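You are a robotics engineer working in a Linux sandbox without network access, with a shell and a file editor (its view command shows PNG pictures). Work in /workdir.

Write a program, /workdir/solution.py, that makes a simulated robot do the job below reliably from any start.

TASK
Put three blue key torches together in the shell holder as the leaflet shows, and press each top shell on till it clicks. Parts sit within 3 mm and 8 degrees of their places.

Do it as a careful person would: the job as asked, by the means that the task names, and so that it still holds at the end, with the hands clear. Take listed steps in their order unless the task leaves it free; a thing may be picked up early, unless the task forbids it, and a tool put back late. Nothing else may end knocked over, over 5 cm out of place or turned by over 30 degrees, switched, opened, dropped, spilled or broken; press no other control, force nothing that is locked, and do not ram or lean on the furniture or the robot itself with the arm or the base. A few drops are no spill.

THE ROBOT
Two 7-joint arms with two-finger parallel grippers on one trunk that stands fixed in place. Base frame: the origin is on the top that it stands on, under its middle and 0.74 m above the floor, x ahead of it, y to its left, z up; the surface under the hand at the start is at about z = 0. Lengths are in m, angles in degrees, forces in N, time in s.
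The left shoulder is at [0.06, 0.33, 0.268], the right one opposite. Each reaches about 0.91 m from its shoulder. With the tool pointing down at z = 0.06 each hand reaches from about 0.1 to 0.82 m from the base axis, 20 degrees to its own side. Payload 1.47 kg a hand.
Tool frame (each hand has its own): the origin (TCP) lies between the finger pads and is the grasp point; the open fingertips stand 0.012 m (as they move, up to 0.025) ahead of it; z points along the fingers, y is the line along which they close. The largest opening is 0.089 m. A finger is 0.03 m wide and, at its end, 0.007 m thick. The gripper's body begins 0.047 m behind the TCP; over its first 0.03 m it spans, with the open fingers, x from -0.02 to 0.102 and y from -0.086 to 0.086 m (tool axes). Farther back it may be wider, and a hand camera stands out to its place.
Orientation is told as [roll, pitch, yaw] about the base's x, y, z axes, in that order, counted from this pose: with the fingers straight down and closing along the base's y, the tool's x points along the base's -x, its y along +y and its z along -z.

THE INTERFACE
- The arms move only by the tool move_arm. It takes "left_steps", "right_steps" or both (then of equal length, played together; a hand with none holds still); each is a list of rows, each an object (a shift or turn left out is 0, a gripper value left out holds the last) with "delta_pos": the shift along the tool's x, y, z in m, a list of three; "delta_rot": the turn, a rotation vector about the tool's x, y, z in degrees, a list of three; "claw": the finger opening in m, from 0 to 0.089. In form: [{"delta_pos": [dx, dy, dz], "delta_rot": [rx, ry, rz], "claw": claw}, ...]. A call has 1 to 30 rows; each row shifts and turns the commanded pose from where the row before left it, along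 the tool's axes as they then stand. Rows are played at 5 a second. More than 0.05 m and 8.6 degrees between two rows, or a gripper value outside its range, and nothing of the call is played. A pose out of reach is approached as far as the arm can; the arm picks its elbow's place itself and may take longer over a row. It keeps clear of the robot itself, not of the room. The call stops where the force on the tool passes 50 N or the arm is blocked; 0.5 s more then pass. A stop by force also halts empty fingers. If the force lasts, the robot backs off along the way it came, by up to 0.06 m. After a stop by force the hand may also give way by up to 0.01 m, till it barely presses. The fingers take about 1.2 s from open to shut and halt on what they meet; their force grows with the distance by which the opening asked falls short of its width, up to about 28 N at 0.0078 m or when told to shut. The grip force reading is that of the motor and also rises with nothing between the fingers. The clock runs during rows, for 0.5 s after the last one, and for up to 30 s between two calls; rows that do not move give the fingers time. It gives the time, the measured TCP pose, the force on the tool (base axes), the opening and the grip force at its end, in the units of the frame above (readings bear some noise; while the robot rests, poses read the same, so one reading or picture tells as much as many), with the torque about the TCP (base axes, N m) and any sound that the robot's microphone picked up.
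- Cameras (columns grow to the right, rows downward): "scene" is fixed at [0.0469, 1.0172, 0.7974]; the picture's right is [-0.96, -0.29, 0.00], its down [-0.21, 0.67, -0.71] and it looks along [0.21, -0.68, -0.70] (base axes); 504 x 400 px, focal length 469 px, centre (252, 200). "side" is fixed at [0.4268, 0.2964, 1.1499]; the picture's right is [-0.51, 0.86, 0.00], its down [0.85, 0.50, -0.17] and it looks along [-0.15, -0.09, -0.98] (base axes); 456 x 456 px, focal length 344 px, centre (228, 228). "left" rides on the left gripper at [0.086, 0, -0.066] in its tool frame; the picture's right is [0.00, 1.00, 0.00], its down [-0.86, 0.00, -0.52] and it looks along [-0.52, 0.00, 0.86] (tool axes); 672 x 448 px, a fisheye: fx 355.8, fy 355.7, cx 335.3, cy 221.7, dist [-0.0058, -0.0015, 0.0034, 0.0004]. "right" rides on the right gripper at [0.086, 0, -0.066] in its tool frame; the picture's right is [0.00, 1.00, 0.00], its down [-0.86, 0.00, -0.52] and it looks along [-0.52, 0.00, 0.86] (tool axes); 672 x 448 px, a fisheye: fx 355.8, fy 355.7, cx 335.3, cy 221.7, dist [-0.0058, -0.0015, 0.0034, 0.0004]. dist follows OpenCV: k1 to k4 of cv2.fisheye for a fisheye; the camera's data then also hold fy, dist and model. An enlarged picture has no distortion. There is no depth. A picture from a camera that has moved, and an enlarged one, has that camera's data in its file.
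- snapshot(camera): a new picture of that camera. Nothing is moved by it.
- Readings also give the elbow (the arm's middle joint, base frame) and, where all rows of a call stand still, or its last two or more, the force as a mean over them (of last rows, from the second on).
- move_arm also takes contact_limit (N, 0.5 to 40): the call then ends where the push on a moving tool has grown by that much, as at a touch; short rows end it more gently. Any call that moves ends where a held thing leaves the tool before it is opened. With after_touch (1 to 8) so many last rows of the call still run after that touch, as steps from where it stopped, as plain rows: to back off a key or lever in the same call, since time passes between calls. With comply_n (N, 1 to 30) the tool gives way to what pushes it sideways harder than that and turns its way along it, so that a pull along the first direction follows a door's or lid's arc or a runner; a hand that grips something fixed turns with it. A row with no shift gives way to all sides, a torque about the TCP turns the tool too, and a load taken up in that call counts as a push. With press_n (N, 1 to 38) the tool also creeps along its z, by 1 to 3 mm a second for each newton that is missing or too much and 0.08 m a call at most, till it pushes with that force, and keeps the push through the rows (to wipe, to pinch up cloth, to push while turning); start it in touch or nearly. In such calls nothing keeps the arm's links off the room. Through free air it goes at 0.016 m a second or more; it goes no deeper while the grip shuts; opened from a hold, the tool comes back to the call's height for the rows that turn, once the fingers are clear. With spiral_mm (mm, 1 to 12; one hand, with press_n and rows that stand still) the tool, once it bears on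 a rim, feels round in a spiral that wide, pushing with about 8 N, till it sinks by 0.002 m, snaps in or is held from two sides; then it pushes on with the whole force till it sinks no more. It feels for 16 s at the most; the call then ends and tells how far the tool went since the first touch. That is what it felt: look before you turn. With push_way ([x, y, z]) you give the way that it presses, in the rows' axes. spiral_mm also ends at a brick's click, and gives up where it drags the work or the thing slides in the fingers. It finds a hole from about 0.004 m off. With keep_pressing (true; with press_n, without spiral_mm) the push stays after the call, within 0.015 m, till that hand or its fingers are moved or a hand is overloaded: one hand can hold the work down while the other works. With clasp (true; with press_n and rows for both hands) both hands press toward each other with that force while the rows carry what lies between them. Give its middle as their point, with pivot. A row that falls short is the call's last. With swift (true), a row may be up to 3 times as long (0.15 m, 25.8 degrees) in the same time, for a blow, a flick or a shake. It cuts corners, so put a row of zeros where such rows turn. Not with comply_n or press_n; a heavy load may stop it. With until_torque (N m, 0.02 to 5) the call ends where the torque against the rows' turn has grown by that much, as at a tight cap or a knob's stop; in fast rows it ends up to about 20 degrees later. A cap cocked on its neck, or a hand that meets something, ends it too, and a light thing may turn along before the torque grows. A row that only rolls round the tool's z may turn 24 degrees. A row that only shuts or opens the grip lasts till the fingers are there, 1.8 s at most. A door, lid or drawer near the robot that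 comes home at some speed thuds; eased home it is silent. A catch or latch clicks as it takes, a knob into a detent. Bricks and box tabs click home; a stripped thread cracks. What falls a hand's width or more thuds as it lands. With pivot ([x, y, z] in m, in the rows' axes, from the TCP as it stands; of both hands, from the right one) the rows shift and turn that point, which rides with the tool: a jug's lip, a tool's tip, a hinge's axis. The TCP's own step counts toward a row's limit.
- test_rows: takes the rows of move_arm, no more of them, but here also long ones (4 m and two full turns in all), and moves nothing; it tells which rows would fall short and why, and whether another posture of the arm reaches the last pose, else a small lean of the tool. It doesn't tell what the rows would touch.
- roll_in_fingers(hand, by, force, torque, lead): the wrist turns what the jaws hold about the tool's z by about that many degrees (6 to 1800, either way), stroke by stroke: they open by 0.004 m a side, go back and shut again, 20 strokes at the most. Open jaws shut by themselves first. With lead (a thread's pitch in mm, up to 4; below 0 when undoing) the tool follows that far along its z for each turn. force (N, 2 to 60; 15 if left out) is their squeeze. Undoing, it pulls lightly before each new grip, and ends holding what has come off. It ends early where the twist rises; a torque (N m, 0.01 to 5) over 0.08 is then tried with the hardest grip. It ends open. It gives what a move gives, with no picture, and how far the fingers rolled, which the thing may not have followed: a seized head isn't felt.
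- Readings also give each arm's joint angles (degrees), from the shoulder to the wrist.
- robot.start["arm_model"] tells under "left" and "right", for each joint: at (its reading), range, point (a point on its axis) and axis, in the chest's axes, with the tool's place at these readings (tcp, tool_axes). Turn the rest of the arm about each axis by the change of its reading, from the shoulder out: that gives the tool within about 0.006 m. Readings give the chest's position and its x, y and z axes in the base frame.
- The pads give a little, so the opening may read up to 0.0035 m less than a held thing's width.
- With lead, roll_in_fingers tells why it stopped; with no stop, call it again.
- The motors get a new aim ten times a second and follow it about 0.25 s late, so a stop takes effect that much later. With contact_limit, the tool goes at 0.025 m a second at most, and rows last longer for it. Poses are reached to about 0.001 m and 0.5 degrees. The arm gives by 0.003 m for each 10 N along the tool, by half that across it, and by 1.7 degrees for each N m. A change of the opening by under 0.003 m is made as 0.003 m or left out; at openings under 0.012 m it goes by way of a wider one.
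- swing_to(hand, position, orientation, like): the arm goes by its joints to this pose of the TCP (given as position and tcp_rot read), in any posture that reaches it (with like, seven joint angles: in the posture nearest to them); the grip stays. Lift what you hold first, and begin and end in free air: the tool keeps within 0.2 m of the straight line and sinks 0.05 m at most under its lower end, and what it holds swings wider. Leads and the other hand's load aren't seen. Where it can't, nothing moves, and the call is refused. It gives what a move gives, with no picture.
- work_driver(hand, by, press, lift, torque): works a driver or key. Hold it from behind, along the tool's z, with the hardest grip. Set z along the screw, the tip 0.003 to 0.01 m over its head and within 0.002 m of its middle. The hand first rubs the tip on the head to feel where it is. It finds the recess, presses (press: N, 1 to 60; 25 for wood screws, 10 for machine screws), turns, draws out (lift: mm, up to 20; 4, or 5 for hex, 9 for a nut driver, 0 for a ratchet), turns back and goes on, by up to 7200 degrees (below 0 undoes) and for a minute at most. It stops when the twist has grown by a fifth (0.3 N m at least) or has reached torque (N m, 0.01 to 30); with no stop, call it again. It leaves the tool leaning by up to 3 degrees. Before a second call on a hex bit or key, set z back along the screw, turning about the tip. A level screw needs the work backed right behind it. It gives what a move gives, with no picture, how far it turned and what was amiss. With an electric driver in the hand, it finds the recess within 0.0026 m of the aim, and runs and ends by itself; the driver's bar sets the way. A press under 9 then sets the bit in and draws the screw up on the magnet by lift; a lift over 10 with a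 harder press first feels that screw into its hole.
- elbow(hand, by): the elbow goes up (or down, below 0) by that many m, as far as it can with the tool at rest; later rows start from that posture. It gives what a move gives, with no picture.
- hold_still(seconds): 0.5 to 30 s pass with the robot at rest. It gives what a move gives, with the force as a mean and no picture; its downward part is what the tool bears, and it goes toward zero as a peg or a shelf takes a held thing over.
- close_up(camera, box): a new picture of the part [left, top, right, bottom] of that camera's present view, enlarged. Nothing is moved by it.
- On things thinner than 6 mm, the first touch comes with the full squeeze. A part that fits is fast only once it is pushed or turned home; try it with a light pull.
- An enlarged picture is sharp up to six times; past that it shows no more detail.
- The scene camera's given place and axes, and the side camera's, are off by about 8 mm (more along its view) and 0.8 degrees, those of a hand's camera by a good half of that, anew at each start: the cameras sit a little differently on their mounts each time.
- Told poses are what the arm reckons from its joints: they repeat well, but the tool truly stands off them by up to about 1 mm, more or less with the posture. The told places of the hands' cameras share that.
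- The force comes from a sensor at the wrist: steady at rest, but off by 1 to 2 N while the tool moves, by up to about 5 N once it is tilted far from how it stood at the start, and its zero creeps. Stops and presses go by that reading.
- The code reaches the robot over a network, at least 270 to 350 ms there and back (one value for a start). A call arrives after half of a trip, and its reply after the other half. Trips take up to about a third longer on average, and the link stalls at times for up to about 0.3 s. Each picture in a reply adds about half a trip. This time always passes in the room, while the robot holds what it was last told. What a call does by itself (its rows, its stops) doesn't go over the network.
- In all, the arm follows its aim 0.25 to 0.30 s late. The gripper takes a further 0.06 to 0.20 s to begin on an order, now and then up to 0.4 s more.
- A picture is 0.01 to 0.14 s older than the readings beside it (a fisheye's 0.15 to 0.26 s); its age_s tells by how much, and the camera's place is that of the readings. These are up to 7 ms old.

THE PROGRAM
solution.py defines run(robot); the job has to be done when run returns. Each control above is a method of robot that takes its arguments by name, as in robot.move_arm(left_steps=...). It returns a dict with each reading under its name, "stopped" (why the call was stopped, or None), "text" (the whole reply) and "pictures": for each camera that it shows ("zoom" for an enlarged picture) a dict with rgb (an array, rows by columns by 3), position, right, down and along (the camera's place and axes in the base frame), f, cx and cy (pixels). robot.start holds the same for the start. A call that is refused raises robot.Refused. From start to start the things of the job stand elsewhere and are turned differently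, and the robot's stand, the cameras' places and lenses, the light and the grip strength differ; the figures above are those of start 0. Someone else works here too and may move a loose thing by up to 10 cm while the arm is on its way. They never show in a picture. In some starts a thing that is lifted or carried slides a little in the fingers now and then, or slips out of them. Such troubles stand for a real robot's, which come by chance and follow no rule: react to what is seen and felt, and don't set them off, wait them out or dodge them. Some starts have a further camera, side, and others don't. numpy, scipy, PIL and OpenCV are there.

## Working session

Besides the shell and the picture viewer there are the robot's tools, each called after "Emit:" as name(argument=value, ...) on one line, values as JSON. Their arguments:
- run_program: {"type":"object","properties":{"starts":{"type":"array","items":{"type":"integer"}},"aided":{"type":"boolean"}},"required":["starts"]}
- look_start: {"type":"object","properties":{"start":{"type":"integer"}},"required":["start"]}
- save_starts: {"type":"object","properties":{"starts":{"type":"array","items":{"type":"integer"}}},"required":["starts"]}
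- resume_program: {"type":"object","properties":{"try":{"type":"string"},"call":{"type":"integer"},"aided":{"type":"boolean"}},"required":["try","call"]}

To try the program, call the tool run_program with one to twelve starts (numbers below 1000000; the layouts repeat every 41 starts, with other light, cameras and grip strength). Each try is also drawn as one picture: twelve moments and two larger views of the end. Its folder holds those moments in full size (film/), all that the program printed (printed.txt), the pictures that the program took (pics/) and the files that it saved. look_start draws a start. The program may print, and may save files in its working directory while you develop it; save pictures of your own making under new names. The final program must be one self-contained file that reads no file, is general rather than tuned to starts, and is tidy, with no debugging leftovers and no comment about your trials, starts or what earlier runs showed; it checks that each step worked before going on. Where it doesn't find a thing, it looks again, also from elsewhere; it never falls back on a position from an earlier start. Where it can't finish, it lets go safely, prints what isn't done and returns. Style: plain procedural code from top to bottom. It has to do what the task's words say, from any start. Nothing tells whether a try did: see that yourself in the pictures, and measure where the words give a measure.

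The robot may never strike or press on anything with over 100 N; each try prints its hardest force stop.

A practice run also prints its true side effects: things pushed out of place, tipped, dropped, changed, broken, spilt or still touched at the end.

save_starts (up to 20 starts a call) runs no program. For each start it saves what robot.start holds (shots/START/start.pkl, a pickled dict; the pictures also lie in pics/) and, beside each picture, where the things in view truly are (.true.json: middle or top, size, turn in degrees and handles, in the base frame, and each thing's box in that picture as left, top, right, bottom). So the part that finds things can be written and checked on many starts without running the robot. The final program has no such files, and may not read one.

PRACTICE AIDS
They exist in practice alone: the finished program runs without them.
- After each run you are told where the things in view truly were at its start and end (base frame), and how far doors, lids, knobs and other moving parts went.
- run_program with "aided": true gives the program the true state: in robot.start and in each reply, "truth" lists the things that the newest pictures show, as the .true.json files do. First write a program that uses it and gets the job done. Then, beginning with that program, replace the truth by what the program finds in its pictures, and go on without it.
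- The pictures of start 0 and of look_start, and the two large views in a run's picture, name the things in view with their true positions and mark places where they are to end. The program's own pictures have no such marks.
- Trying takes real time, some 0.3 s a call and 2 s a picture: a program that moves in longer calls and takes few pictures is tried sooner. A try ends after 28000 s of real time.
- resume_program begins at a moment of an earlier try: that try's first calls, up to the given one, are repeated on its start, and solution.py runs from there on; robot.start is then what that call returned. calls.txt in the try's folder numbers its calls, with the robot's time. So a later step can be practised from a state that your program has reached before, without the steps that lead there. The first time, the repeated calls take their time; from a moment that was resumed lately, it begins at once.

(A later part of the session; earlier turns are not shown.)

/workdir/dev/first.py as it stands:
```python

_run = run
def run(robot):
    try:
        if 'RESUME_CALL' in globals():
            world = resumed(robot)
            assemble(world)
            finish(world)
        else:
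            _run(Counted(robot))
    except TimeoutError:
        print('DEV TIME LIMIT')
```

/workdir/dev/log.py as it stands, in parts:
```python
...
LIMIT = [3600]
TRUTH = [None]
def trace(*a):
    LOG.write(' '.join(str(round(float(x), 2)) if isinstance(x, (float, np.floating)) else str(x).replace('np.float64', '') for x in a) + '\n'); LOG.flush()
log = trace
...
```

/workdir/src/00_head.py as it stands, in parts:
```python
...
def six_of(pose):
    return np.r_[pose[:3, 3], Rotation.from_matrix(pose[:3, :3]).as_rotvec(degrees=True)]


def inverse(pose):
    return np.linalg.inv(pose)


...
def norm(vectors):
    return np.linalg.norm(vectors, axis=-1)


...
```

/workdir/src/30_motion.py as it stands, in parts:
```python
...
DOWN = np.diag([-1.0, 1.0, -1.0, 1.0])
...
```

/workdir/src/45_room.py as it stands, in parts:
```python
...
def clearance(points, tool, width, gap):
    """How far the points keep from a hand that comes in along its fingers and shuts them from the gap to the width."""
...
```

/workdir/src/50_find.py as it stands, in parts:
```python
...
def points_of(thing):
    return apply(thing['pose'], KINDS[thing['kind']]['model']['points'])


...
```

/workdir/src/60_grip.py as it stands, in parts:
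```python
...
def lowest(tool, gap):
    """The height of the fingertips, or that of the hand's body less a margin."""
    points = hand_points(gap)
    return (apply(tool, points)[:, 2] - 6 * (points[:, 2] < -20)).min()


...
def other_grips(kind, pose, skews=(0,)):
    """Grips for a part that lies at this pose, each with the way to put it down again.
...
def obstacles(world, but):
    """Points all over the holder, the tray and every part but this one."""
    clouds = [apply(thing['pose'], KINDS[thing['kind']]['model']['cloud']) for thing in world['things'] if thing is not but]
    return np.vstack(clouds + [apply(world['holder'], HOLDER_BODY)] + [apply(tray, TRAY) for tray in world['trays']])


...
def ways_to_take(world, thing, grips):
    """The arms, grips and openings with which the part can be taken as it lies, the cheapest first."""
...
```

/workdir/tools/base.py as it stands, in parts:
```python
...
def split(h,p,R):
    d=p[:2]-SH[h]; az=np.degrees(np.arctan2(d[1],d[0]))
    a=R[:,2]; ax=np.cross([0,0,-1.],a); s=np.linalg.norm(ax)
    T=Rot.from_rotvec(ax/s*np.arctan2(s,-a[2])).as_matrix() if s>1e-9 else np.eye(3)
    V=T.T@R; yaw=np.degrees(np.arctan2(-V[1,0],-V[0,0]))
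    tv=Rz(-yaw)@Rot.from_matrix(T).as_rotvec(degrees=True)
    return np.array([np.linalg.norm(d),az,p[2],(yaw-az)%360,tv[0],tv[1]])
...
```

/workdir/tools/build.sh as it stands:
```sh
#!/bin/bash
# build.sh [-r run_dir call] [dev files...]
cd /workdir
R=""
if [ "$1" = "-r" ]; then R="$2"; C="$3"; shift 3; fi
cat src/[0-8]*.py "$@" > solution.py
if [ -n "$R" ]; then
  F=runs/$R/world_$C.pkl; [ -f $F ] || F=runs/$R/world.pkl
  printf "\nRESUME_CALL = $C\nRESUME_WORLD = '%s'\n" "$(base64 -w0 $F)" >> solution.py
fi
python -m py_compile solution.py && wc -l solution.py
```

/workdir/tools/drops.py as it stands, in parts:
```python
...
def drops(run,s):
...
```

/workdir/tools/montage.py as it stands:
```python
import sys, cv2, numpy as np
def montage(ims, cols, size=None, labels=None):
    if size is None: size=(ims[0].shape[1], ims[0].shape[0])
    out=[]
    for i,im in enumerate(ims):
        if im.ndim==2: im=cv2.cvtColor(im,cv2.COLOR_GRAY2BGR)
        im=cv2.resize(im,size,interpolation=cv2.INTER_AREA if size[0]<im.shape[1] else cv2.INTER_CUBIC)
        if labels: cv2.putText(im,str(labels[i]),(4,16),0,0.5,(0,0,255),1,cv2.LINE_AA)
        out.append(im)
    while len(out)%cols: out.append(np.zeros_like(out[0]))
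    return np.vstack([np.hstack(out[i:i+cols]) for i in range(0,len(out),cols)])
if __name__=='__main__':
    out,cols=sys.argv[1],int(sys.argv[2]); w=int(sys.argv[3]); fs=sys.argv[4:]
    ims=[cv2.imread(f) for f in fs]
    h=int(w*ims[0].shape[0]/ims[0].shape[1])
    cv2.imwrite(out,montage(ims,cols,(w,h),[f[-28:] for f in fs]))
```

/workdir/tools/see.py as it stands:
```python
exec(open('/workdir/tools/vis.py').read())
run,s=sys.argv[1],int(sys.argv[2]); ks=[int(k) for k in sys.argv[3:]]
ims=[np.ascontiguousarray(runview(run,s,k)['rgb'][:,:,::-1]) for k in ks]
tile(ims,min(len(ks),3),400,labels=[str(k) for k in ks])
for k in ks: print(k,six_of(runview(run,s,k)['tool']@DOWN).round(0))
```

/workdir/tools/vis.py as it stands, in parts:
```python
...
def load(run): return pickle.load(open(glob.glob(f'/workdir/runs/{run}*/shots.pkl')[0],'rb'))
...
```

View /workdir/runs/066_start56/film.png

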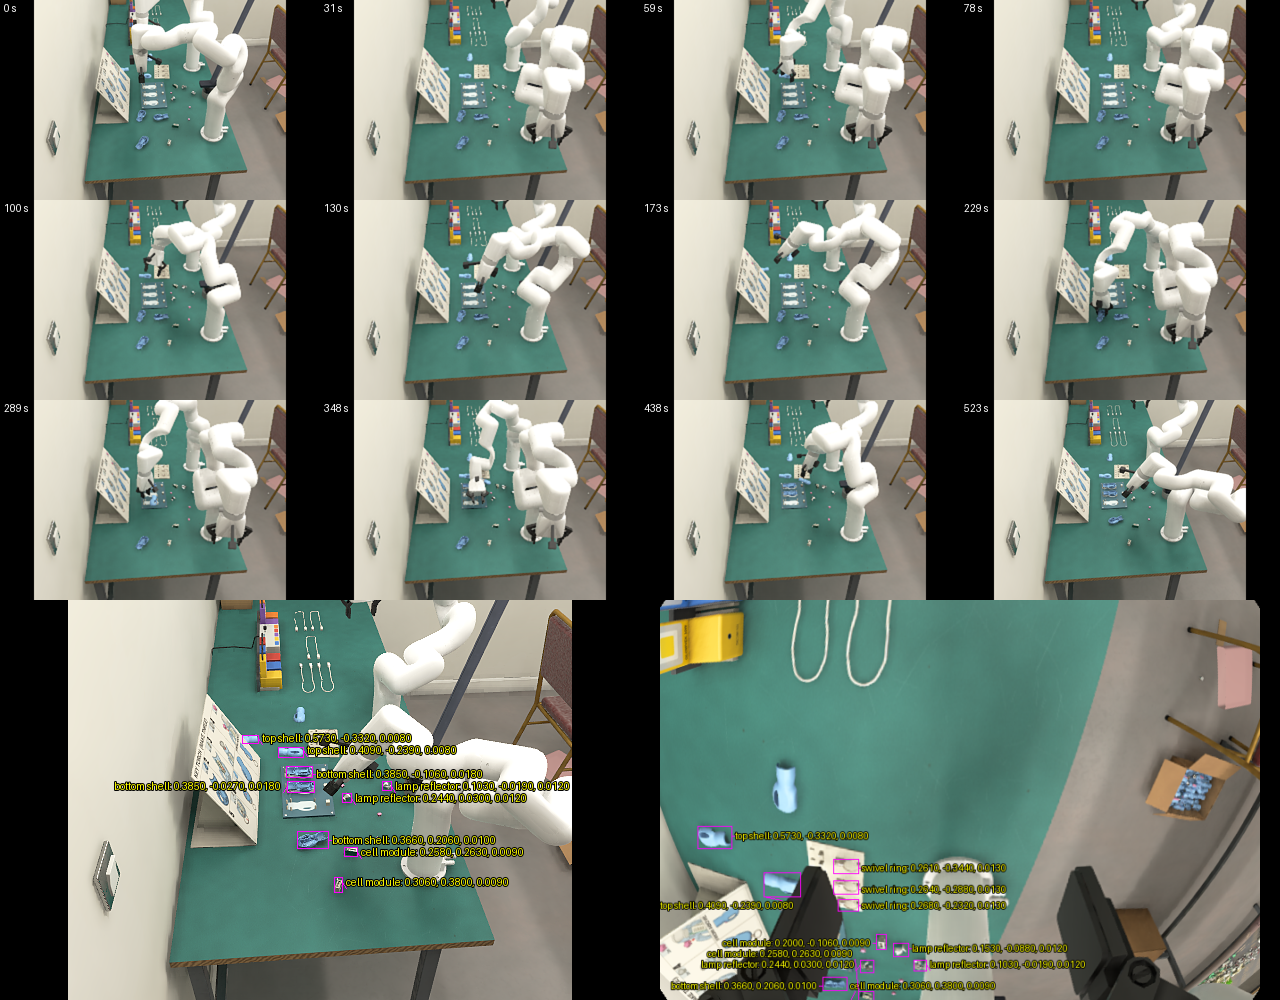

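```bash
cd /workdir; cat > dev/drop.py <<'E'

DROP_RATE = 0.6
RNG = np.random.default_rng(int(time.time() * 1000) % 100000)
DROPPED = {}
HELD = [None]
_take = take
def take(world, thing, way):
    HELD[0] = thing['kind']
    return _take(world, thing, way)
_play = play
def play(arm, rows, **options):
    if len(arm['load']) and len(rows) >= 5 and not options and 45 < arm['pose'][2, 3] < 130 and all('claw' not in r for r in rows) \
            and norm(np.sum([r['delta_pos'][:2] for r in rows], 0)) > 0.04 and RNG.random() < DROP_RATE and DROPPED.get(HELD[0], 0) < globals().get('DROPS', {}).get(HELD[0], 1):
        DROPPED[HELD[0]] = DROPPED.get(HELD[0], 0) + 1
        k = int(RNG.integers(max(len(rows) - 5, 0), len(rows) - 1)) if RNG.random() < 0.5 else int(RNG.integers(0, len(rows) - 1))
        gap = arm['gap']
        rows = [dict(r) for r in rows[:k + 4]]
        rows[k]['claw'] = min(gap + 14, 88) / 1000
        _play(arm, rows)
        _play(arm, [{'claw': max(gap - 8, 0) / 1000}, {}])
        arm['aim'] = arm['pose']
        trace('  FORCED DROP', HELD[0], arm['pose'][:3, 3])
        return 'dropped'
    return _play(arm, rows, **options)
_find_again = find_again
def find_again(world, arm, thing):
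    _find_again(world, arm, thing)
    trace('  TRUE', [(np.round(np.array(t.get('centre', t.get('middle', [0]))) * 1000).tolist(), t.get('yaw'), t.get('tilt')) for t in TRUTH[0] or [] if thing['kind'].split()[0] in t['name']])
LIMIT[0] = 4200
E
tools/build.sh dev/log.py dev/drop.py dev/first.py
```

```text
1981 solution.py
```

Emit:
run_program(starts=[82,85,88,91], aided=true)

```text
start 82: the program ran to its end; ended at 1961 s after 909 calls; force stops 0; side effects: none; picture: runs/067_start82/film.png
truly, at the start (base frame, m): bottom shell middle [0.299, 0.538, 0.01], turned 149.0 degrees; cell module middle [0.462, 0.151, 0.009], turned 101.0 degrees; lamp reflector middle [0.245, 0.347, 0.012], turned -34.0 degrees; large button middle [0.395, 0.118, 0.004], turned 59.0 degrees; swivel ring middle [0.268, 0.071, 0.013], turned 0.0 degrees; bottom shell middle [0.493, 0.687, 0.01], turned -55.0 degrees; cell module middle [0.174, 0.293, 0.009], turned 59.0 degrees; lamp reflector middle [0.161, 0.054, 0.012], turned 130.0 degrees; large button middle [0.161, 0.561, 0.004], turned 88.0 degrees; swivel ring middle [0.268, 0.015, 0.013], turned 0.0 degrees; bottom shell middle [0.421, 0.503, 0.01], turned 121.0 degrees; cell module middle [0.113, 0.612, 0.009], turned 93.0 degrees; lamp reflector middle [0.451, -0.147, 0.012], turned 31.0 degrees; large button middle [0.148, 0.477, 0.004], turned -86.0 degrees; swivel ring middle [0.268, -0.041, 0.013], turned 0.0 degrees; top shell middle [0.179, 0.201, 0.008], turned -159.0 degrees
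truly, at the end (base frame, m): bottom shell middle [0.384, 0.193, 0.018], turned 1.0 degrees; cell module middle [0.378, 0.347, 0.024], turned 0.0 degrees; lamp reflector middle [0.416, 0.349, 0.024], turned 0.0 degrees; large button middle [0.392, 0.206, 0.024], turned -38.0 degrees; swivel ring middle [0.324, 0.274, 0.024], turned -2.0 degrees; bottom shell middle [0.385, 0.274, 0.018], turned -1.0 degrees; cell module middle [0.377, 0.268, 0.024], turned -1.0 degrees; lamp reflector middle [0.416, 0.27, 0.024], turned -2.0 degrees; large button middle [0.393, 0.286, 0.024], turned -40.0 degrees; swivel ring middle [0.324, 0.19, 0.024], turned 2.0 degrees; bottom shell middle [0.385, 0.353, 0.018], turned 0.0 degrees; cell module middle [0.377, 0.187, 0.024], turned 2.0 degrees; lamp reflector middle [0.415, 0.19, 0.024], turned 0.0 degrees; swivel ring middle [0.319, 0.112, 0.003], turned 2.0 degrees; top shell middle [0.384, 0.193, 0.032], turned 1.0 degrees; top shell middle [0.385, 0.274, 0.032], turned -1.0 degrees
Not done: torch 3 lacks its swivel ring, top shell.

start 85: the program ran to its end; ended at 2069 s after 1025 calls; force stops 0; side effects: none; picture: runs/067_start85/film.png
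truly, at the start (base frame, m): bottom shell middle [0.183, 0.261, 0.01], turned 128.0 degrees; cell module middle [0.156, 0.442, 0.009], turned -55.0 degrees; lamp reflector middle [0.265, 0.273, 0.012], turned 79.0 degrees; large button middle [0.499, 0.422, 0.004], turned -62.0 degrees; swivel ring middle [0.304, 0.072, 0.013], turned -3.0 degrees; bottom shell middle [0.083, 0.513, 0.01], turned -93.0 degrees; cell module middle [0.285, 0.639, 0.009], turned -95.0 degrees; lamp reflector middle [0.132, 0.129, 0.012], turned -134.0 degrees; large button middle [0.479, 0.618, 0.004], turned -82.0 degrees; swivel ring middle [0.301, 0.016, 0.013], turned -3.0 degrees; bottom shell middle [0.433, 0.53, 0.01], turned 57.0 degrees; cell module middle [0.251, 0.544, 0.009], turned -15.0 degrees; lamp reflector middle [0.158, -0.121, 0.012], turned 87.0 degrees; large button middle [0.294, 0.568, 0.004], turned 95.0 degrees; swivel ring middle [0.299, -0.04, 0.013], turned -3.0 degrees; top shell middle [0.483, 0.346, 0.008], turned 73.0 degrees
truly, at the end (base frame, m): bottom shell middle [0.384, 0.273, 0.018], turned 0.0 degrees; cell module middle [0.376, 0.268, 0.024], turned 0.0 degrees; lamp reflector middle [0.416, 0.351, 0.024], turned -1.0 degrees; large button middle [0.391, 0.286, 0.024], turned -39.0 degrees; swivel ring middle [0.323, 0.271, 0.024], turned 0.0 degrees; bottom shell middle [0.385, 0.354, 0.018], turned 0.0 degrees; cell module middle [0.377, 0.348, 0.024], turned -1.0 degrees; lamp reflector middle [0.414, 0.27, 0.024], turned 0.0 degrees; swivel ring middle [0.324, 0.19, 0.024], turned 0.0 degrees; bottom shell middle [0.385, 0.192, 0.018], turned 1.0 degrees; cell module middle [0.378, 0.186, 0.024], turned 1.0 degrees; lamp reflector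 middle [0.416, 0.189, 0.024], turned -1.0 degrees; large button middle [0.393, 0.205, 0.024], turned -40.0 degrees; swivel ring middle [0.379, 0.152, 0.011], turned -21.0 degrees; top shell middle [0.483, 0.346, 0.008], turned 73.0 degrees; top shell middle [0.57, -0.041, 0.008], turned -97.0 degrees
Not done: torch 1 lacks its cell module, reflector, button, top shell.
Not done: torch 3 lacks its button, swivel ring, top shell.

start 88: the program ran to its end; ended at 2310 s after 1017 calls; force stops 0; side effects: none; picture: runs/067_start88/film.png
truly, at the start (base frame, m): bottom shell middle [0.603, 0.453, 0.01], turned -4.0 degrees; cell module middle [0.346, 0.348, 0.009], turned 97.0 degrees; lamp reflector middle [0.334, 0.023, 0.011], turned -84.0 degrees; large button middle [0.245, 0.402, 0.004], turned 92.0 degrees; swivel ring middle [0.268, -0.029, 0.013], turned 0.0 degrees; bottom shell middle [0.24, 0.229, 0.01], turned 43.0 degrees; cell module middle [0.139, 0.406, 0.009], turned -85.0 degrees; lamp reflector middle [0.158, 0.084, 0.012], turned -140.0 degrees; large button middle [0.15, 0.2, 0.004], turned -161.0 degrees; swivel ring middle [0.268, -0.085, 0.013], turned 0.0 degrees; bottom shell middle [0.563, 0.558, 0.01], turned -21.0 degrees; cell module middle [0.24, 0.529, 0.009], turned 58.0 degrees; lamp reflector middle [0.235, 0.11, 0.012], turned 72.0 degrees; large button middle [0.497, 0.418, 0.004], turned -145.0 degrees; swivel ring middle [0.268, -0.141, 0.013], turned 0.0 degrees; top shell middle [0.403, -0.264, 0.008], turned 116.0 degrees
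truly, at the end (base frame, m): bottom shell middle [0.384, 0.093, 0.018], turned 0.0 degrees; cell module middle [0.229, 0.18, 0.009], turned 0.0 degrees; lamp reflector middle [0.414, 0.09, 0.024], turned 0.0 degrees; large button middle [0.391, 0.106, 0.024], turned -38.0 degrees; swivel ring middle [0.322, 0.092, 0.024], turned -1.0 degrees; bottom shell middle [0.385, 0.17, 0.018], turned 3.0 degrees; lamp reflector middle [0.158, 0.084, 0.012], turned -140.0 degrees; swivel ring middle [0.268, -0.085, 0.013], turned 0.0 degrees; bottom shell middle [0.384, 0.253, 0.018], turned 0.0 degrees; cell module middle [0.376, 0.087, 0.024], turned 0.0 degrees; lamp reflector middle [0.235, 0.081, 0.011], turned -16.0 degrees; large button middle [0.507, 0.212, 0.006], turned -59.0 degrees; swivel ring middle [0.313, -0.004, 0.007], turned -7.0 degrees; top shell middle [0.469, 0.045, 0.01], turned 47.0 degrees; top shell middle [0.104, -0.027, 0.008], turned 114.0 degrees; top shell middle [0.384, 0.093, 0.032], turned 0.0 degrees
Not done: torch 2 lacks its cell module, reflector, button, swivel ring, top shell.
Not done: torch 3 lacks its cell module, reflector, button, swivel ring, top shell.

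start 91: the program ran to its end; ended at 1698 s after 886 calls; force stops 0; side effects: none; picture: runs/067_start91/film.png
truly, at the start (base frame, m): bottom shell middle [0.004, 0.502, 0.01], turned -165.0 degrees; cell module middle [0.314, 0.596, 0.009], turned 79.0 degrees; large button middle [0.438, 0.47, 0.004], turned 18.0 degrees; swivel ring middle [0.227, 0.009, 0.013], turned 4.0 degrees; bottom shell middle [0.245, 0.476, 0.01], turned 3.0 degrees; cell module middle [0.438, 0.359, 0.009], turned 16.0 degrees; lamp reflector middle [0.171, 0.089, 0.011], turned -55.0 degrees; large button middle [0.564, 0.462, 0.004], turned -131.0 degrees; swivel ring middle [0.231, -0.047, 0.013], turned 4.0 degrees; bottom shell middle [0.377, 0.483, 0.01], turned 90.0 degrees; cell module middle [0.431, 0.252, 0.009], turned 152.0 degrees; lamp reflector middle [0.195, 0.167, 0.012], turned -137.0 degrees; large button middle [0.097, 0.469, 0.004], turned -10.0 degrees; swivel ring middle [0.235, -0.102, 0.013], turned 4.0 degrees; top shell middle [0.395, 0.0, 0.008], turned -16.0 degrees; top shell middle [0.451, -0.145, 0.008], turned 161.0 degrees
truly, at the end (base frame, m): bottom shell middle [0.335, 0.303, 0.018], turned 0.0 degrees; cell module middle [0.327, 0.297, 0.024], turned 0.0 degrees; lamp reflector middle [0.365, 0.299, 0.024], turned 0.0 degrees; swivel ring middle [0.227, 0.054, 0.003], turned -6.0 degrees; bottom shell middle [0.334, 0.223, 0.018], turned 0.0 degrees; cell module middle [0.326, 0.217, 0.024], turned -1.0 degrees; lamp reflector middle [0.365, 0.22, 0.024], turned 0.0 degrees; swivel ring middle [0.231, -0.047, 0.013], turned 4.0 degrees; bottom shell middle [0.333, 0.144, 0.018], turned 0.0 degrees;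 cell module middle [0.325, 0.138, 0.024], turned 0.0 degrees; lamp reflector middle [0.364, 0.141, 0.024], turned 2.0 degrees; large button middle [0.341, 0.157, 0.024], turned -39.0 degrees; swivel ring middle [0.272, 0.141, 0.024], turned 1.0 degrees; top shell middle [0.393, 0.044, 0.008], turned 0.0 degrees; top shell middle [0.333, 0.144, 0.032], turned 1.0 degrees; top shell middle [0.304, -0.244, 0.008], turned 52.0 degrees
Not done: torch 2 lacks its button, swivel ring, top shell.
Not done: torch 3 lacks its button, swivel ring, top shell.
```

```bash
cd /workdir; cat > tools/drops.sh <<'E'
#!/bin/bash
# drops.sh RUNDIR [from,to] : short story of a run
sed -n "${2:-1,9999}p" /workdir/runs/$1/log.txt | grep -n -E "DROP|TRUE|^[a-z ]+ to [0-9]|NO WAY|FAILED|MISPL|GIVING|hunt|found|saved|STUCK|NO CLICK|ASKEW|blocked" | sed 's/  */ /g; s/\[ /[/g; s/=== saved at call/@/; s/ cpu.*//' | cut -c1-${3:-140} | awk '/@/{printf " %s\n",$0; next}{printf "%s%s", (NR>1?"\n":""), $0}' | grep -v '^$'
E
chmod +x tools/drops.sh; n=$(grep -n "^swivel ring to" runs/067_start82/log.txt | head -1 | cut -d: -f1); tools/drops.sh 067_start82 $n,9999 170 | tail -40
```

```text
92: GRIP FAILED 94:@ 627
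95:swivel ring to 2 right price 10.56 relay 97:@ 630
98:swivel ring to 2 right price 8.18 relay
104: GRIP FAILED 106:@ 643
107:swivel ring to 2 right price 8.82 relay
112: GRIP FAILED 114:@ 653
115:swivel ring to 2 right price 8.65 relay
120: GRIP FAILED 122:@ 663
123:swivel ring to 2 right price 11.64 relay
128: GRIP FAILED 130:@ 672
131:swivel ring to 2 left price 9.01 relay
136: GRIP FAILED 138:@ 685
139:swivel ring to 2 left price 8.67 relay
144: GRIP FAILED 146:@ 694
147:swivel ring to 2 left price 11.79 relay
153: GRIP FAILED 155:@ 707
156:swivel ring to 2 left price 10.16 relay
161: GRIP FAILED 163:@ 717
165:swivel ring to 2 left price 12.56 relay
170: GRIP FAILED 172:@ 728
173:swivel ring to 2 left price 9.96 relay
178: GRIP FAILED 180:@ 737
182:swivel ring to 2 left price 10.94 relay
187: GRIP FAILED 189:@ 747
190:swivel ring to 2 left price 9.37 relay
195: GRIP FAILED 197:@ 757
199:swivel ring to 2 left price 12.67 relay
205: GRIP FAILED 207:@ 770
209:swivel ring to 2 right price 13.11 relay
214: GRIP FAILED 216:@ 784
218:swivel ring to 2 left price 11.93 relay
224: GRIP FAILED 226:@ 801
227:top shell to 0 left price 0.0 
237: FORCED DROP top shell [433.3 194.1 73.5]
242: found top shell [450.26 96.86 32.74 -178.11 -21.9 -0.45] 14.02 0.73
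243: TRUE [([179.0, 201.0, 8.0], -159.0, 0)] 244:@ 819
245:top shell to 0 left price 1.21 relay 254:@ 835
256:top shell to 0 left price 1.0  280:@ 872
282:top shell to 1 left price 1.72 relay 284:@ 875
286:top shell to 1 left price 4.39  308:@ 905
```

```bash
cd /workdir; n=$(grep -n "FORCED DROP swivel" runs/067_start82/log.txt | head -1 | cut -d: -f1); sed -n "$((n-1)),$((n+62))p" runs/067_start82/log.txt | grep -v confirm | sed 's/  */ /g; s/\[ /[/g' | cut -c1-170
```

```text
 gripped -0.32 28.9 [-0.79 0.6 0.65] [0.18 0.26 -0.12]
 FORCED DROP swivel ring [376.5 192. 74. ]
 FELL SHORT left [344.34 -23.62 74.53 23.83 0.06 -0.21] [25.8, -6.9, -2.4, 153.7, -0.4, 33.2, -155.9] ((0.6139048583227849), (0.273387729611241)) dropped
 LOST swivel ring [384.41 191.75 52.93 -0.08 0.27 0.29] 20.3 time: 1119.6 st axes: [[1.0, 0.0, 0.0], [0.0, 1.0, 0.0], [0.0, 0.0, 1.0]]
 opened 34.3 [-1.02 0.6 0.5 ]
[111] [112] identify pale [330.79 119.58] [('cell', (0.24)), ('cell', (0.23)), ('cell', (0.23)), ('refl', (0.19)), ('refl', (0.16)), ('refl', (0.16)), ('swiv', (0.64)), (
 found swivel ring [333.12 113.18 2.95 -1.6 -5.84 -28.64] -28.66 0.64
 TRUE [([268.0, 71.0, 13.0], 0.0, 0), ([268.0, 15.0, 13.0], 0.0, 0), ([332.0, 112.0, 3.0], -29.0, 175)]
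=== saved at call 527 cpu 143.11
swivel ring to 0 left price 0.0 
[113] look swivel ring left [268.95 15.03 13.26 -0.14 0.03 0.12] moved [-1.11 -0.55 1.89 -0.45 0.21 -0.51] [0.71, 0.71, 0.52]
 lower 5 [0.04 0.43 5.18] [-0.04 -0.13 0.02] [-0.3 0.4 0.4] 41.1
 lower 0 [-0.16 0.53 -0.62] [-0.04 -0.13 0.02] [-0.9 0.5 0.8] 41.1
 gripped -0.62 28.9 [-1.09 0.98 2.07] [0.34 0.03 0.88]
[114] held [-0.15 -0.02 -0.11 0.29 0. 0.01] 0.79 gap 28.9
 grip off 0 0.37 0.28
[115] nest 0 [-0.25 -1.98 0.08 -0.02 -0.22 1.12] 0.69
 lower 5.5 [0.23 0.65 6.08] [-0.27 0.05 -0.31] [-0.9 0.7 0.5] 28.9
 lower -3 [0.43 0.45 0.48] [-0.27 0.05 -0.21] [-0.9 0.7 0.6] 28.9
 left swivel ring 0.48 spare 0 nudge (0, 0)
 opened 34.8 [-0.83 0.58 0.57]
[116] nest 0 [0.27 -1.86 0.43 -0.1 -0.19 1.05] 0.68
 check button [0.56 -0.1 -0.27 -0.4 0.37 -0.83] 0.58 
 check swivel ring [0.97 0.27 -0.9 -0.18 0.87 0.38] 0.62 
 check cell module [0.67 -0.09 -0.99 -0.18 -0.18 0.73] 0.84 
 check reflector [0.78 0.22 -1.41 0.58 -0.17 -1.41] 0.69 
=== saved at call 547 cpu 151.08
swivel ring to 1 left price 0.0 
[117] look swivel ring left [268.68 71.79 12.22 0.2 0.3 0.23] moved [-0.95 0.05 0.61 0.02 0.57 -0.54] [0.78, 0.78, 0.59]
 lower 5 [-0.1 -0.39 5.08] [0.11 -0.3 0.13] [-0.8 0.9 0.6] 41.6
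 lower 0 [0. -0.29 -0.02] [0.11 -0.3 0.13] [-0.6 0.6 0.4] 41.6
 gripped -0.02 28.9 [-0.83 0.62 0.69] [0. -0.09 -0.02]
[118] held [0.32 -0.18 0.52 0.18 -0.17 -0.3 ] 0.74 gap 28.9
 grip off 0 -0.46 0.5
[119] nest 1 [0.24 1. -0.03 -0.29 0.25 -1.3 ] 0.74
 lower 5.5 [0.31 -0.42 5.47] [0.33 0.11 -0.01] [-0.6 0.5 0.7] 28.9
 lower -3 [-0.19 0.58 -0.33] [0.33 0.11 -0.01] [-0.9 0.2 1.4] 28.9
 left swivel ring -0.33 spare 0 nudge (0, 0)
 opened 34.3 [-1.01 0.17 0.94]
[120] nest 1 [0.42 0.7 0.17 0.02 0.21 -1.81] 0.71
 check cell module [-0.34 -0.2 -1.13 0.27 0.08 -0.88] 0.68 
 check swivel ring [-1.87 0.44 -1.88 -0.02 2.53 0.54] 0.44 BAD
 check button [0.19 -0.38 -0.19 1.38 -1.06 -1.29] 0.65 
 check reflector [-0.34 0.06 -1.62 3.41 -0.25 -0.76] 0.74 
[121] nest 1 [0.22 0.32 0.1 0.12 -0.04 -1.84] 0.66
[122] check swivel ring [-0.11 0.86 -1.03 0.28 0.96 0.61] 0.81 
=== saved at call 570 cpu 160.8
swivel ring to 2 left price 8.57 relay
[123] look swivel ring left [332.48 112.25 3.12 -1.18 -5.36 -29.13] moved [-0.1 -1.12 0.17 0.26 0.57 -0.5 ] [0.77, 0.77, 0.6]
 lower 5 [-0.09 0.33 5.03] [0.16 0.07 -0.04] [-0.8 0.2 0.8] 35.9
 lower -9 [0.41 0.23 3.83] [0.1 0.07 0.05] [-1.3 0.3 1.2] 35.9
 gripped 4.57 35.9 [-0.7 0.2 0.5] [0.31 0.33 4.93]
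 GRIP FAILED
 opened 35.9 [-0.68 0.1 0.58]
=== saved at call 579 cpu 162.19
swivel ring to 2 right price 9.15 relay
[124] look swivel ring right [333.49 110.68 3. -1.45 -5.33 -29.24] moved [1.63 -0.88 -0.27 -0.27 -0.04 -0.1 ] [0.77, 0.77, 0.56]
 lower 5 [-0.24 0.32 5.16] [0.05 0.16 0.2 ] [-0.1 0.3 -0.6] 35.9
 lower -9 [-0.04 0.32 3.66] [0.05 0.16 0.2 ] [-0.2 0. -0.2] 35.9
 gripped 4.39 35.9 [0. 0.2 -0.7] [-0.24 0.32 4.56]
 GRIP FAILED
 opened 35.9 [-0.07 0.3 -0.73]
=== saved at call 592 cpu 163.66
swivel ring to 2 right price 9.32 relay
```

```bash
cd /workdir; cat > /tmp/t.py <<'E'
exec(open('/workdir/tools/vis.py').read())
w=pickle.load(open('runs/067_start82/world_570.pkl','rb'))
ring=[t for t in w['things'] if t['kind']=='swivel ring' and 'nest' not in t][0]
print(six_of(w['holder']), six_of(inverse(w['holder'])@ring['pose']), w['trays'][0][:3,3])
ways=ways_to_take(w,ring,other_grips('swivel ring',ring['pose']))
for way in ways[:6]:
    tool=ring['pose']@way['pose']; print(way['arm']['hand'],round(way['price'],1),way['gap'],six_of(tool@DOWN),lowest(tool,29.8),clearance(obstacles(w,ring),tool,29.8,way['gap']))
print(points_of(ring)[:,2].min())
E
python /tmp/t.py; python tools/see.py 067 82 112 123 124
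```

```text
[384.63 270.71   8.28   0.06  -0.21   0.21] [ -52.1  -157.35   -4.98   -1.72   -5.65  -28.84] [270.66 -40.13  -1.03]
left 8.6 35.81898303080146 [326.05 117.09  28.83  31.58  -7.93 148.42] -0.2458713312777121 -0.726882141004527
right 9.1 35.81898303080146 [326.05 117.09  28.83   5.9   23.52 -28.27] -0.2458713312777121 -0.7268821410045412
right 9.1 35.81898303080146 [326.05 117.09  28.83  31.58  -7.93 148.42] -0.2458713312777121 -0.726882141004527
right 9.6 35.820436242556625 [331.01 114.37  29.04   8.9   35.26 -27.74] -0.24587133127771565 -0.5296093087526899
right 13.0 32.820947654400584 [335.75 111.78  27.96  11.91  47.   -27.  ] -0.2458713312777121 -0.2422906800418616
-0.5458713312777186
112 [349. 209. 243. -42.   9. 151.]
123 [343. 109.  77.  32.  -8. 149.]
124 [342. 105.  78.  31.  -9. 148.]
```

View /workdir/v/m.png

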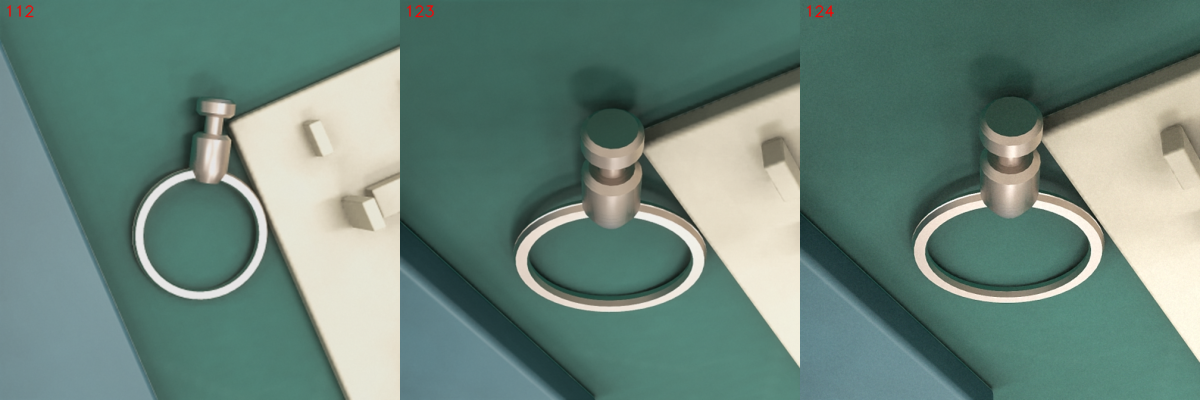

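```bash
cd /workdir; tools/drops.sh 067_start85 60,9999 150 | awk '/DROP/{c=1} c' | grep -v "right price 0\|left price 0" | head -90
```

```text
22: FORCED DROP bottom shell [250.4 467.2 79.5]
27: found bottom shell [226.21 459.32 0.79 -0.52 -0.07 -95.78] -95.78 0.62
28: TRUE [([183.0, 261.0, 10.0], 128.0, 0), ([229.0, 458.0, 10.0], -96.0, 0), ([385.0, 193.0, 18.0], 0.0, 0)] 29:@ 125
31:bottom shell to 1 left price 1.0 
36: GRIP FAILED 38:@ 137
40:bottom shell to 1 left price 5.0 
44: GRIP FAILED 46:@ 146
47:bottom shell to 1 left price 1.21 relay 56:@ 162
76: GRIP FAILED 78:@ 190
109: FORCED DROP cell module [416.5 199.5 85.3]
114: found cell module [521.04 179.7 10.38 -5.31 127.6 124.25] -178.82 0.68
115: TRUE [([185.0, 482.0, 9.0], -82.0, 0), ([522.0, 189.0, 13.0], -178.0, 90), ([251.0, 544.0, 9.0], -15.0, 0)] 116:@ 243
133:cell module to 1 left price 1.72 relay
137: found cell module [184.62 482.54 -0.09 -0.02 -0.23 -81.58] -81.58 0.8
138: TRUE [([185.0, 482.0, 9.0], -82.0, 0), ([522.0, 189.0, 13.0], -178.0, 90), ([378.0, 187.0, 24.0], 0.0, 0)] 139:@ 274
151:cell module to 1 left price 1.0  168:@ 315
169:NO WAY cell module
177: found cell module [429.81 158.46 15.97 -74.9 67.01 -73.52] -89.99 0.61
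178:cell module to 2 left price 12.06 relay
184: found cell module [446.23 344.4 16.75 68.84 -69.57 -68.69] -89.91 0.6
185: TRUE [([376.0, 268.0, 24.0], -1.0, 0), ([522.0, 189.0, 13.0], -178.0, 90), ([378.0, 187.0, 24.0], 0.0, 0)] 186:@ 343
187:cell module to 2 left price 12.96 relay 189:@ 345
190:cell module to 2 left price 7.56 relay
200:hunt cell module [514.46 188.53 18. ] 20 [(0.46), (0.15), (0.26), (0.56)] [527.23 179.74 26.12 -36.37 107.59 107.51]
201: TRUE [([376.0, 268.0, 24.0], -1.0, 0), ([522.0, 189.0, 13.0], -178.0, 90), ([378.0, 187.0, 24.0], 0.0, 0)] 202:@ 357
204:cell module to 2 left price 13.78 relay 208:@ 363
210:cell module to 2 left price 20.45 relay 214:@ 371
216:cell module to 2 right price 20.62 relay 218:@ 377
220:cell module to 2 right price 21.14 relay 229:@ 393
230:cell module to 2 left price 5.72 relay 240:@ 415
259:reflector to 0 right price 5.27 
264: FORCED DROP reflector [365.1 190.3 90.2]
269: found reflector [376.65 231.88 18.18 40.97 83.14 -41.19] -152.58 0.77
270: TRUE [([376.0, 232.0, 19.0], 54.0, 90), ([132.0, 129.0, 12.0], -134.0, 14), ([158.0, -121.0, 12.0], 87.0, 34)] 271:@ 456
272:reflector to 0 right price 11.4 relay 274:@ 458
275:reflector to 0 right price 11.11 relay 277:@ 460
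278:reflector to 0 right price 12.0 relay 287:@ 475
315:reflector to 1 right price 1.01 relay 324:@ 526
325:reflector to 1 right price 1.0  340:@ 546
341:reflector to 2 right price 4.23 relay 350:@ 563
351:reflector to 2 left price 1.0  353:@ 568
392: FORCED DROP button [425.4 378.4 76.1]
403:hunt button [446.37 417.63 18. ] 20 [(0.42), (0.35), (0.51), (0.31), (0.42)] [442.48 415.69 5.47 -75.58 55.79 -45.01]
404: TRUE [([499.0, 422.0, 4.0], -62.0, 0), ([446.0, 418.0, 6.0], -65.0, 90), ([393.0, 205.0, 24.0], -39.0, 0)] 405:@ 631
407:button to 1 left price 4.03 relay 416:@ 648
434:button to 2 left price 5.65 relay 436:@ 671
437:button to 2 left price 5.89 relay 446:@ 688
447:button to 2 left price 5.0 relay 449:@ 690
450:button to 2 left price 5.32 relay 460:@ 709
461:button to 2 left price 5.0 relay 470:@ 724
471:button to 2 left price 5.0 relay 480:@ 740
481:button to 2 left price 5.0 relay 490:@ 756
491:button to 2 left price 5.0 relay 493:@ 758
494:button to 2 left price 5.14 relay 503:@ 773
504:button to 2 left price 5.0 relay 513:@ 789
514:button to 2 left price 5.0 relay 523:@ 805
524:button to 2 left price 5.0 relay 533:@ 821
534:button to 2 left price 5.0 relay 543:@ 836
544:button to 2 left price 5.0 relay 546:@ 838
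547:button to 2 left price 5.25 relay 549:@ 840
550:button to 2 left price 5.59 relay 559:@ 855
560:button to 2 left price 5.0 relay 569:@ 871
570:button to 2 left price 5.0 relay 572:@ 873
573:button to 2 left price 5.15 relay 575:@ 875
576:button to 2 left price 5.04 relay 585:@ 890
594: FORCED DROP swivel ring [327.7 183. 73.1]
599: found swivel ring [380.1 151.83 11.16 -1.96 -6.89 -18.61] -18.58 0.8
600: TRUE [([304.0, 72.0, 13.0], -3.0, 0), ([301.0, 16.0, 13.0], -3.0, 0), ([379.0, 152.0, 11.0], -21.0, 5)] 601:@ 911
651: FORCED DROP top shell [370.5 191.8 65.1]
659:hunt top shell [374.35 189.85 18. ] 45 [(0.72), (0.28), (0.13), (0.18), (0.2)] [389.04 189.26 15.58 -6.08 -2.71 -2.08]
660: TRUE [([483.0, 346.0, 8.0], 73.0, 0)] 661:@ 978
676: MISPLACED button
677: MISPLACED cell module
678: MISPLACED reflector
679:top shell to 1 left price 1.29  703:@ 1021
```

```bash
cd /workdir; tools/drops.sh 067_start88 60,9999 150 | awk '/DROP/{c=1} c' | grep -v "right price 0\|left price 0" | head -70; echo; tools/drops.sh 067_start91 60,9999 150 | awk '/DROP/{c=1} c' | grep -v "right price 0\|left price 0" | head -60
```

```text
4: FORCED DROP bottom shell [458.1 292.8 78.9]
9: found bottom shell [435.35 330.64 0.68 0.5 -0.07 172.18] 172.18 0.72
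10: TRUE [([603.0, 453.0, 10.0], -4.0, 0), ([240.0, 229.0, 10.0], 43.0, 0), ([436.0, 327.0, 10.0], 172.0, 0)] 11:@ 99
13:bottom shell to 0 left price 1.0  28:@ 123
30:bottom shell to 1 right price 2.0  45:@ 148
46:bottom shell to 2 left price 3.5 relay
52: STOP FAILED
54: STOP FAILED 58:@ 177
82: FORCED DROP cell module [414.4 109.1 83.7]
87: found cell module [422.04 208.38 14.25 -90.01 1.63 -11.57] -8.42 0.79
88: TRUE [([425.0, 217.0, 15.0], -9.0, 90), ([139.0, 406.0, 9.0], -85.0, 0), ([240.0, 529.0, 9.0], 58.0, 0)] 89:@ 214
90:cell module to 0 left price 14.07 relay 99:@ 230
117:cell module to 1 left price 4.84 relay 119:@ 254
122:cell module to 1 left price 5.12 relay 131:@ 272
132:cell module to 1 right price 1.0  134:@ 277
143: GIVING UP THIS GRIP 148:@ 295
157: GIVING UP THIS GRIP 162:@ 313
171: GIVING UP THIS GRIP 176:@ 331
185: GIVING UP THIS GRIP 190:@ 349
199: GIVING UP THIS GRIP 204:@ 367
213: GIVING UP THIS GRIP 218:@ 385
227: GIVING UP THIS GRIP 232:@ 403
241: GIVING UP THIS GRIP 246:@ 421
255: GIVING UP THIS GRIP 260:@ 439
269: GIVING UP THIS GRIP 274:@ 457
283: GIVING UP THIS GRIP 288:@ 475
297: GIVING UP THIS GRIP 302:@ 493
311: GIVING UP THIS GRIP 316:@ 511
325: GIVING UP THIS GRIP 330:@ 529
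339: GIVING UP THIS GRIP 344:@ 547
353: GIVING UP THIS GRIP 358:@ 565
367: GIVING UP THIS GRIP 372:@ 583
381: GIVING UP THIS GRIP 386:@ 601
395: FORCED DROP reflector [424.6 90.4 70. ]
402:[128] [129] [130] hunt reflector [376.53 -124.53 18. ] 20 [] False
403:hunt reflector [376.53 -124.53 18. ] 20 [] False
409:hunt reflector [219.77 6.22 18. ] 20 [(0.04), (0.04), (0.04), (0.12)] [245.45 -10.74 9.15 91.97 35.78 -93.23]
415:hunt reflector [219.77 6.22 18. ] 20 [(-0.0), (0.02), (0.06), (0.11)] [242.71 -10.51 30.78 -14.45 2.94 -55.93]
425:hunt reflector [424.88 90.35 18. ] 20 [(0.12), (0.27), (0.18), (0.09), (0.22)] [421.31 90.45 47.07 -54.2 -81.81 -63.61]
431:hunt reflector [424.88 90.35 18. ] 20 [(0.69), (0.21), (0.3), (0.18), (0.23)] [418.05 90.27 23.3 15.67 -36.85 5.65]
432: TRUE [([334.0, 23.0, 11.0], -84.0, 18), ([158.0, 84.0, 12.0], -140.0, 26), ([418.0, 90.0, 24.0], 1.0, 43)] 433:@ 646
434:reflector to 0 right price 19.01 relay 444:@ 665
462:button to 0 left price 1.2 
468: FORCED DROP button [436.2 175.4 74.6]
478:hunt button [506.75 211.76 18. ] 20 [(0.43), (0.27), (0.26), (0.37), (0.65)] [503.91 209.89 6.43 -38.36 83.2 10.72]
479: TRUE [([507.0, 212.0, 6.0], -59.0, 90)] 480:@ 715
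481:button to 0 left price 1.25 relay 491:@ 734
492:button to 0 right price 1.0  509:@ 762
515: FORCED DROP swivel ring [369.5 68.7 74.6]
521:[161] [162] [163] hunt swivel ring [198.91 -32.24 18. ] 20 [] False
522:hunt swivel ring [198.91 -32.24 18. ] 20 [] False
523:[164] [165] [166] hunt swivel ring [424.52 236.99 18. ] 20 [] False
525:hunt swivel ring [424.52 236.99 18. ] 20 [(-0.01)] [420.31 231.33 18.82 62.71 60.96 -67.8 ]
529:[170] [171] [172] hunt swivel ring [250.22 230.52 18. ] 20 [] False
530:hunt swivel ring [250.22 230.52 18. ] 20 [] False
531:[173] [174] [175] hunt swivel ring [425.79 236.98 18. ] 20 [] False
532:hunt swivel ring [425.79 236.98 18. ] 20 [] False
537:hunt swivel ring [374.27 90.13 18. ] 45 [(0.18), (0.14), (0.06)] [363.51 85.62 34.78 10.06 -19.44 4.7 ]
543:hunt swivel ring [374.27 90.13 18. ] 45 [(0.36), (0.34), (0.25), (0.27)] [381.41 90.33 32.3 -86.07 5.29 5.32]
544:[179] [180] [181] hunt swivel ring [374.02 170.13 18. ] 45 [] False
550:hunt swivel ring [374.02 170.13 18. ] 45 [(0.17), (0.39), (0.2), (0.16)] [361.34 216.31 37.58 -25.87 73.88 124.25]
553:[184] [185] [186] hunt swivel ring [419.94 235.51 18. ] 20 [] False
554:hunt swivel ring [419.94 235.51 18. ] 20 [] False
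572: TRUE [([268.0, -29.0, 13.0], 0.0, 0), ([268.0, -85.0, 13.0], 0.0, 0), ([313.0, -4.0, 7.0], -7.0, 5)] 573:@ 892
605: FORCED DROP top shell [370.2 92.8 66.2]
617:hunt top shell [414.31 129.04 18. ] 20 [(0.77), (0.77), (0.22), (0.21), (0.2)] [406.77 110.87 6.68 -29.55 3.42 9.89]
618: TRUE [([403.0, -264.0, 8.0], 116.0, 0), ([104.0, -27.0, 8.0], 114.0, 0)] 619:@ 941
621:top shell to 0 left price 18.73 relay 630:@ 959
652:hunt top shell [467.9 44.41 18. ] 20 [(0.16), (0.23), (0.16)] [443.98 32.78 -1.54 -11.33 33.93 -128.65]
658:hunt top shell [467.9 44.41 18. ] 20 [(0.53), (0.51), (0.29)] [474.88 39.19 31.67 -137.8 -59.79 16.47]

37: FORCED DROP bottom shell [161.8 463.4 80.6]
47:hunt bottom shell [74.89 472.59 18. ] 20 [(0.62), (0.29), (0.2)] [77.51 474.69 3.19 4.16 -11.33 -144.21]
48: TRUE [([78.0, 472.0, 11.0], -144.0, 9), ([335.0, 223.0, 18.0], 0.0, 0), ([335.0, 143.0, 18.0], 0.0, 0)] 49:@ 152
50:bottom shell to 2 left price 2.0 relay 59:@ 168
61:bottom shell to 2 left price 1.0  75:@ 189
81: FORCED DROP cell module [359.7 135.5 82.3]
87: found cell module [473.18 203.06 8.58 69.95 -68.31 -68.35] -88.7 0.78
88: TRUE [([464.0, 203.0, 9.0], -89.0, 90), ([438.0, 359.0, 9.0], 16.0, 0), ([431.0, 252.0, 9.0], 152.0, 0)] 89:@ 207
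90:cell module to 0 right price 1.0  108:@ 235
110:cell module to 1 left price 1.95 relay 119:@ 255
137:cell module to 2 left price 10.09 relay 147:@ 298
164:reflector to 0 right price 1.0  181:@ 347
183:reflector to 1 right price 1.0  198:@ 368
204:reflector to 2 right price 7.11 relay 213:@ 394
214:reflector to 2 left price 1.0  216:@ 399
238: FORCED DROP button [391.3 248.2 75.7]
243: found button [452.04 327.16 5.66 -78.61 -53.58 52.89] 68.47 0.92
244: TRUE [([448.0, 328.0, 6.0], 69.0, 90)] 245:@ 435
246:button to 0 left price 2.26 relay 248:@ 437
249:button to 0 left price 2.2 relay 258:@ 453
260:button to 0 left price 1.0  276:@ 475
278:button to 1 left price 8.64 relay 287:@ 492
288:button to 1 left price 5.0 relay 297:@ 508
298:button to 1 left price 5.0 relay 307:@ 524
308:button to 1 left price 5.0 relay 317:@ 540
318:button to 1 left price 5.0 relay 327:@ 556
328:button to 1 left price 5.0 relay 337:@ 572
338:button to 1 left price 5.0 relay 347:@ 588
348:button to 1 left price 5.0 relay 357:@ 604
358:button to 1 left price 5.0 relay 367:@ 620
368:button to 1 left price 5.0 relay 377:@ 636
378:button to 1 left price 5.0 relay 387:@ 652
388:button to 1 left price 5.0 relay 397:@ 668
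398:button to 1 left price 5.0 relay 407:@ 684
408:button to 1 left price 5.0 relay 417:@ 700
418:button to 1 left price 5.0 relay 427:@ 716
428:button to 1 left price 5.0 relay 437:@ 732
438:button to 1 left price 5.0 relay 447:@ 748
448:button to 1 left price 5.0 relay 457:@ 764
458:button to 1 left price 5.0 relay 467:@ 780
468:button to 1 left price 5.0 relay 477:@ 796
483: FORCED DROP swivel ring [325.6 107.3 73.7]
488: found swivel ring [227.61 53.91 2.59 -0.3 -5.27 -5.26] -5.26 0.7
489: TRUE [([227.0, 54.0, 3.0], -6.0, 5), ([231.0, -47.0, 13.0], 4.0, 0), ([235.0, -102.0, 13.0], 4.0, 0)] 490:@ 811
519: FORCED DROP top shell [373.1 138.6 73.1]
524: found top shell [392.58 40.88 -15.57 0.5 0.55 0.25] 0.25 0.83
525: TRUE [([393.0, 44.0, 8.0], 0.0, 0), ([451.0, -145.0, 8.0], 161.0, 0), ([304.0, -244.0, 8.0], 52.0, 0)] 526:@ 849
```

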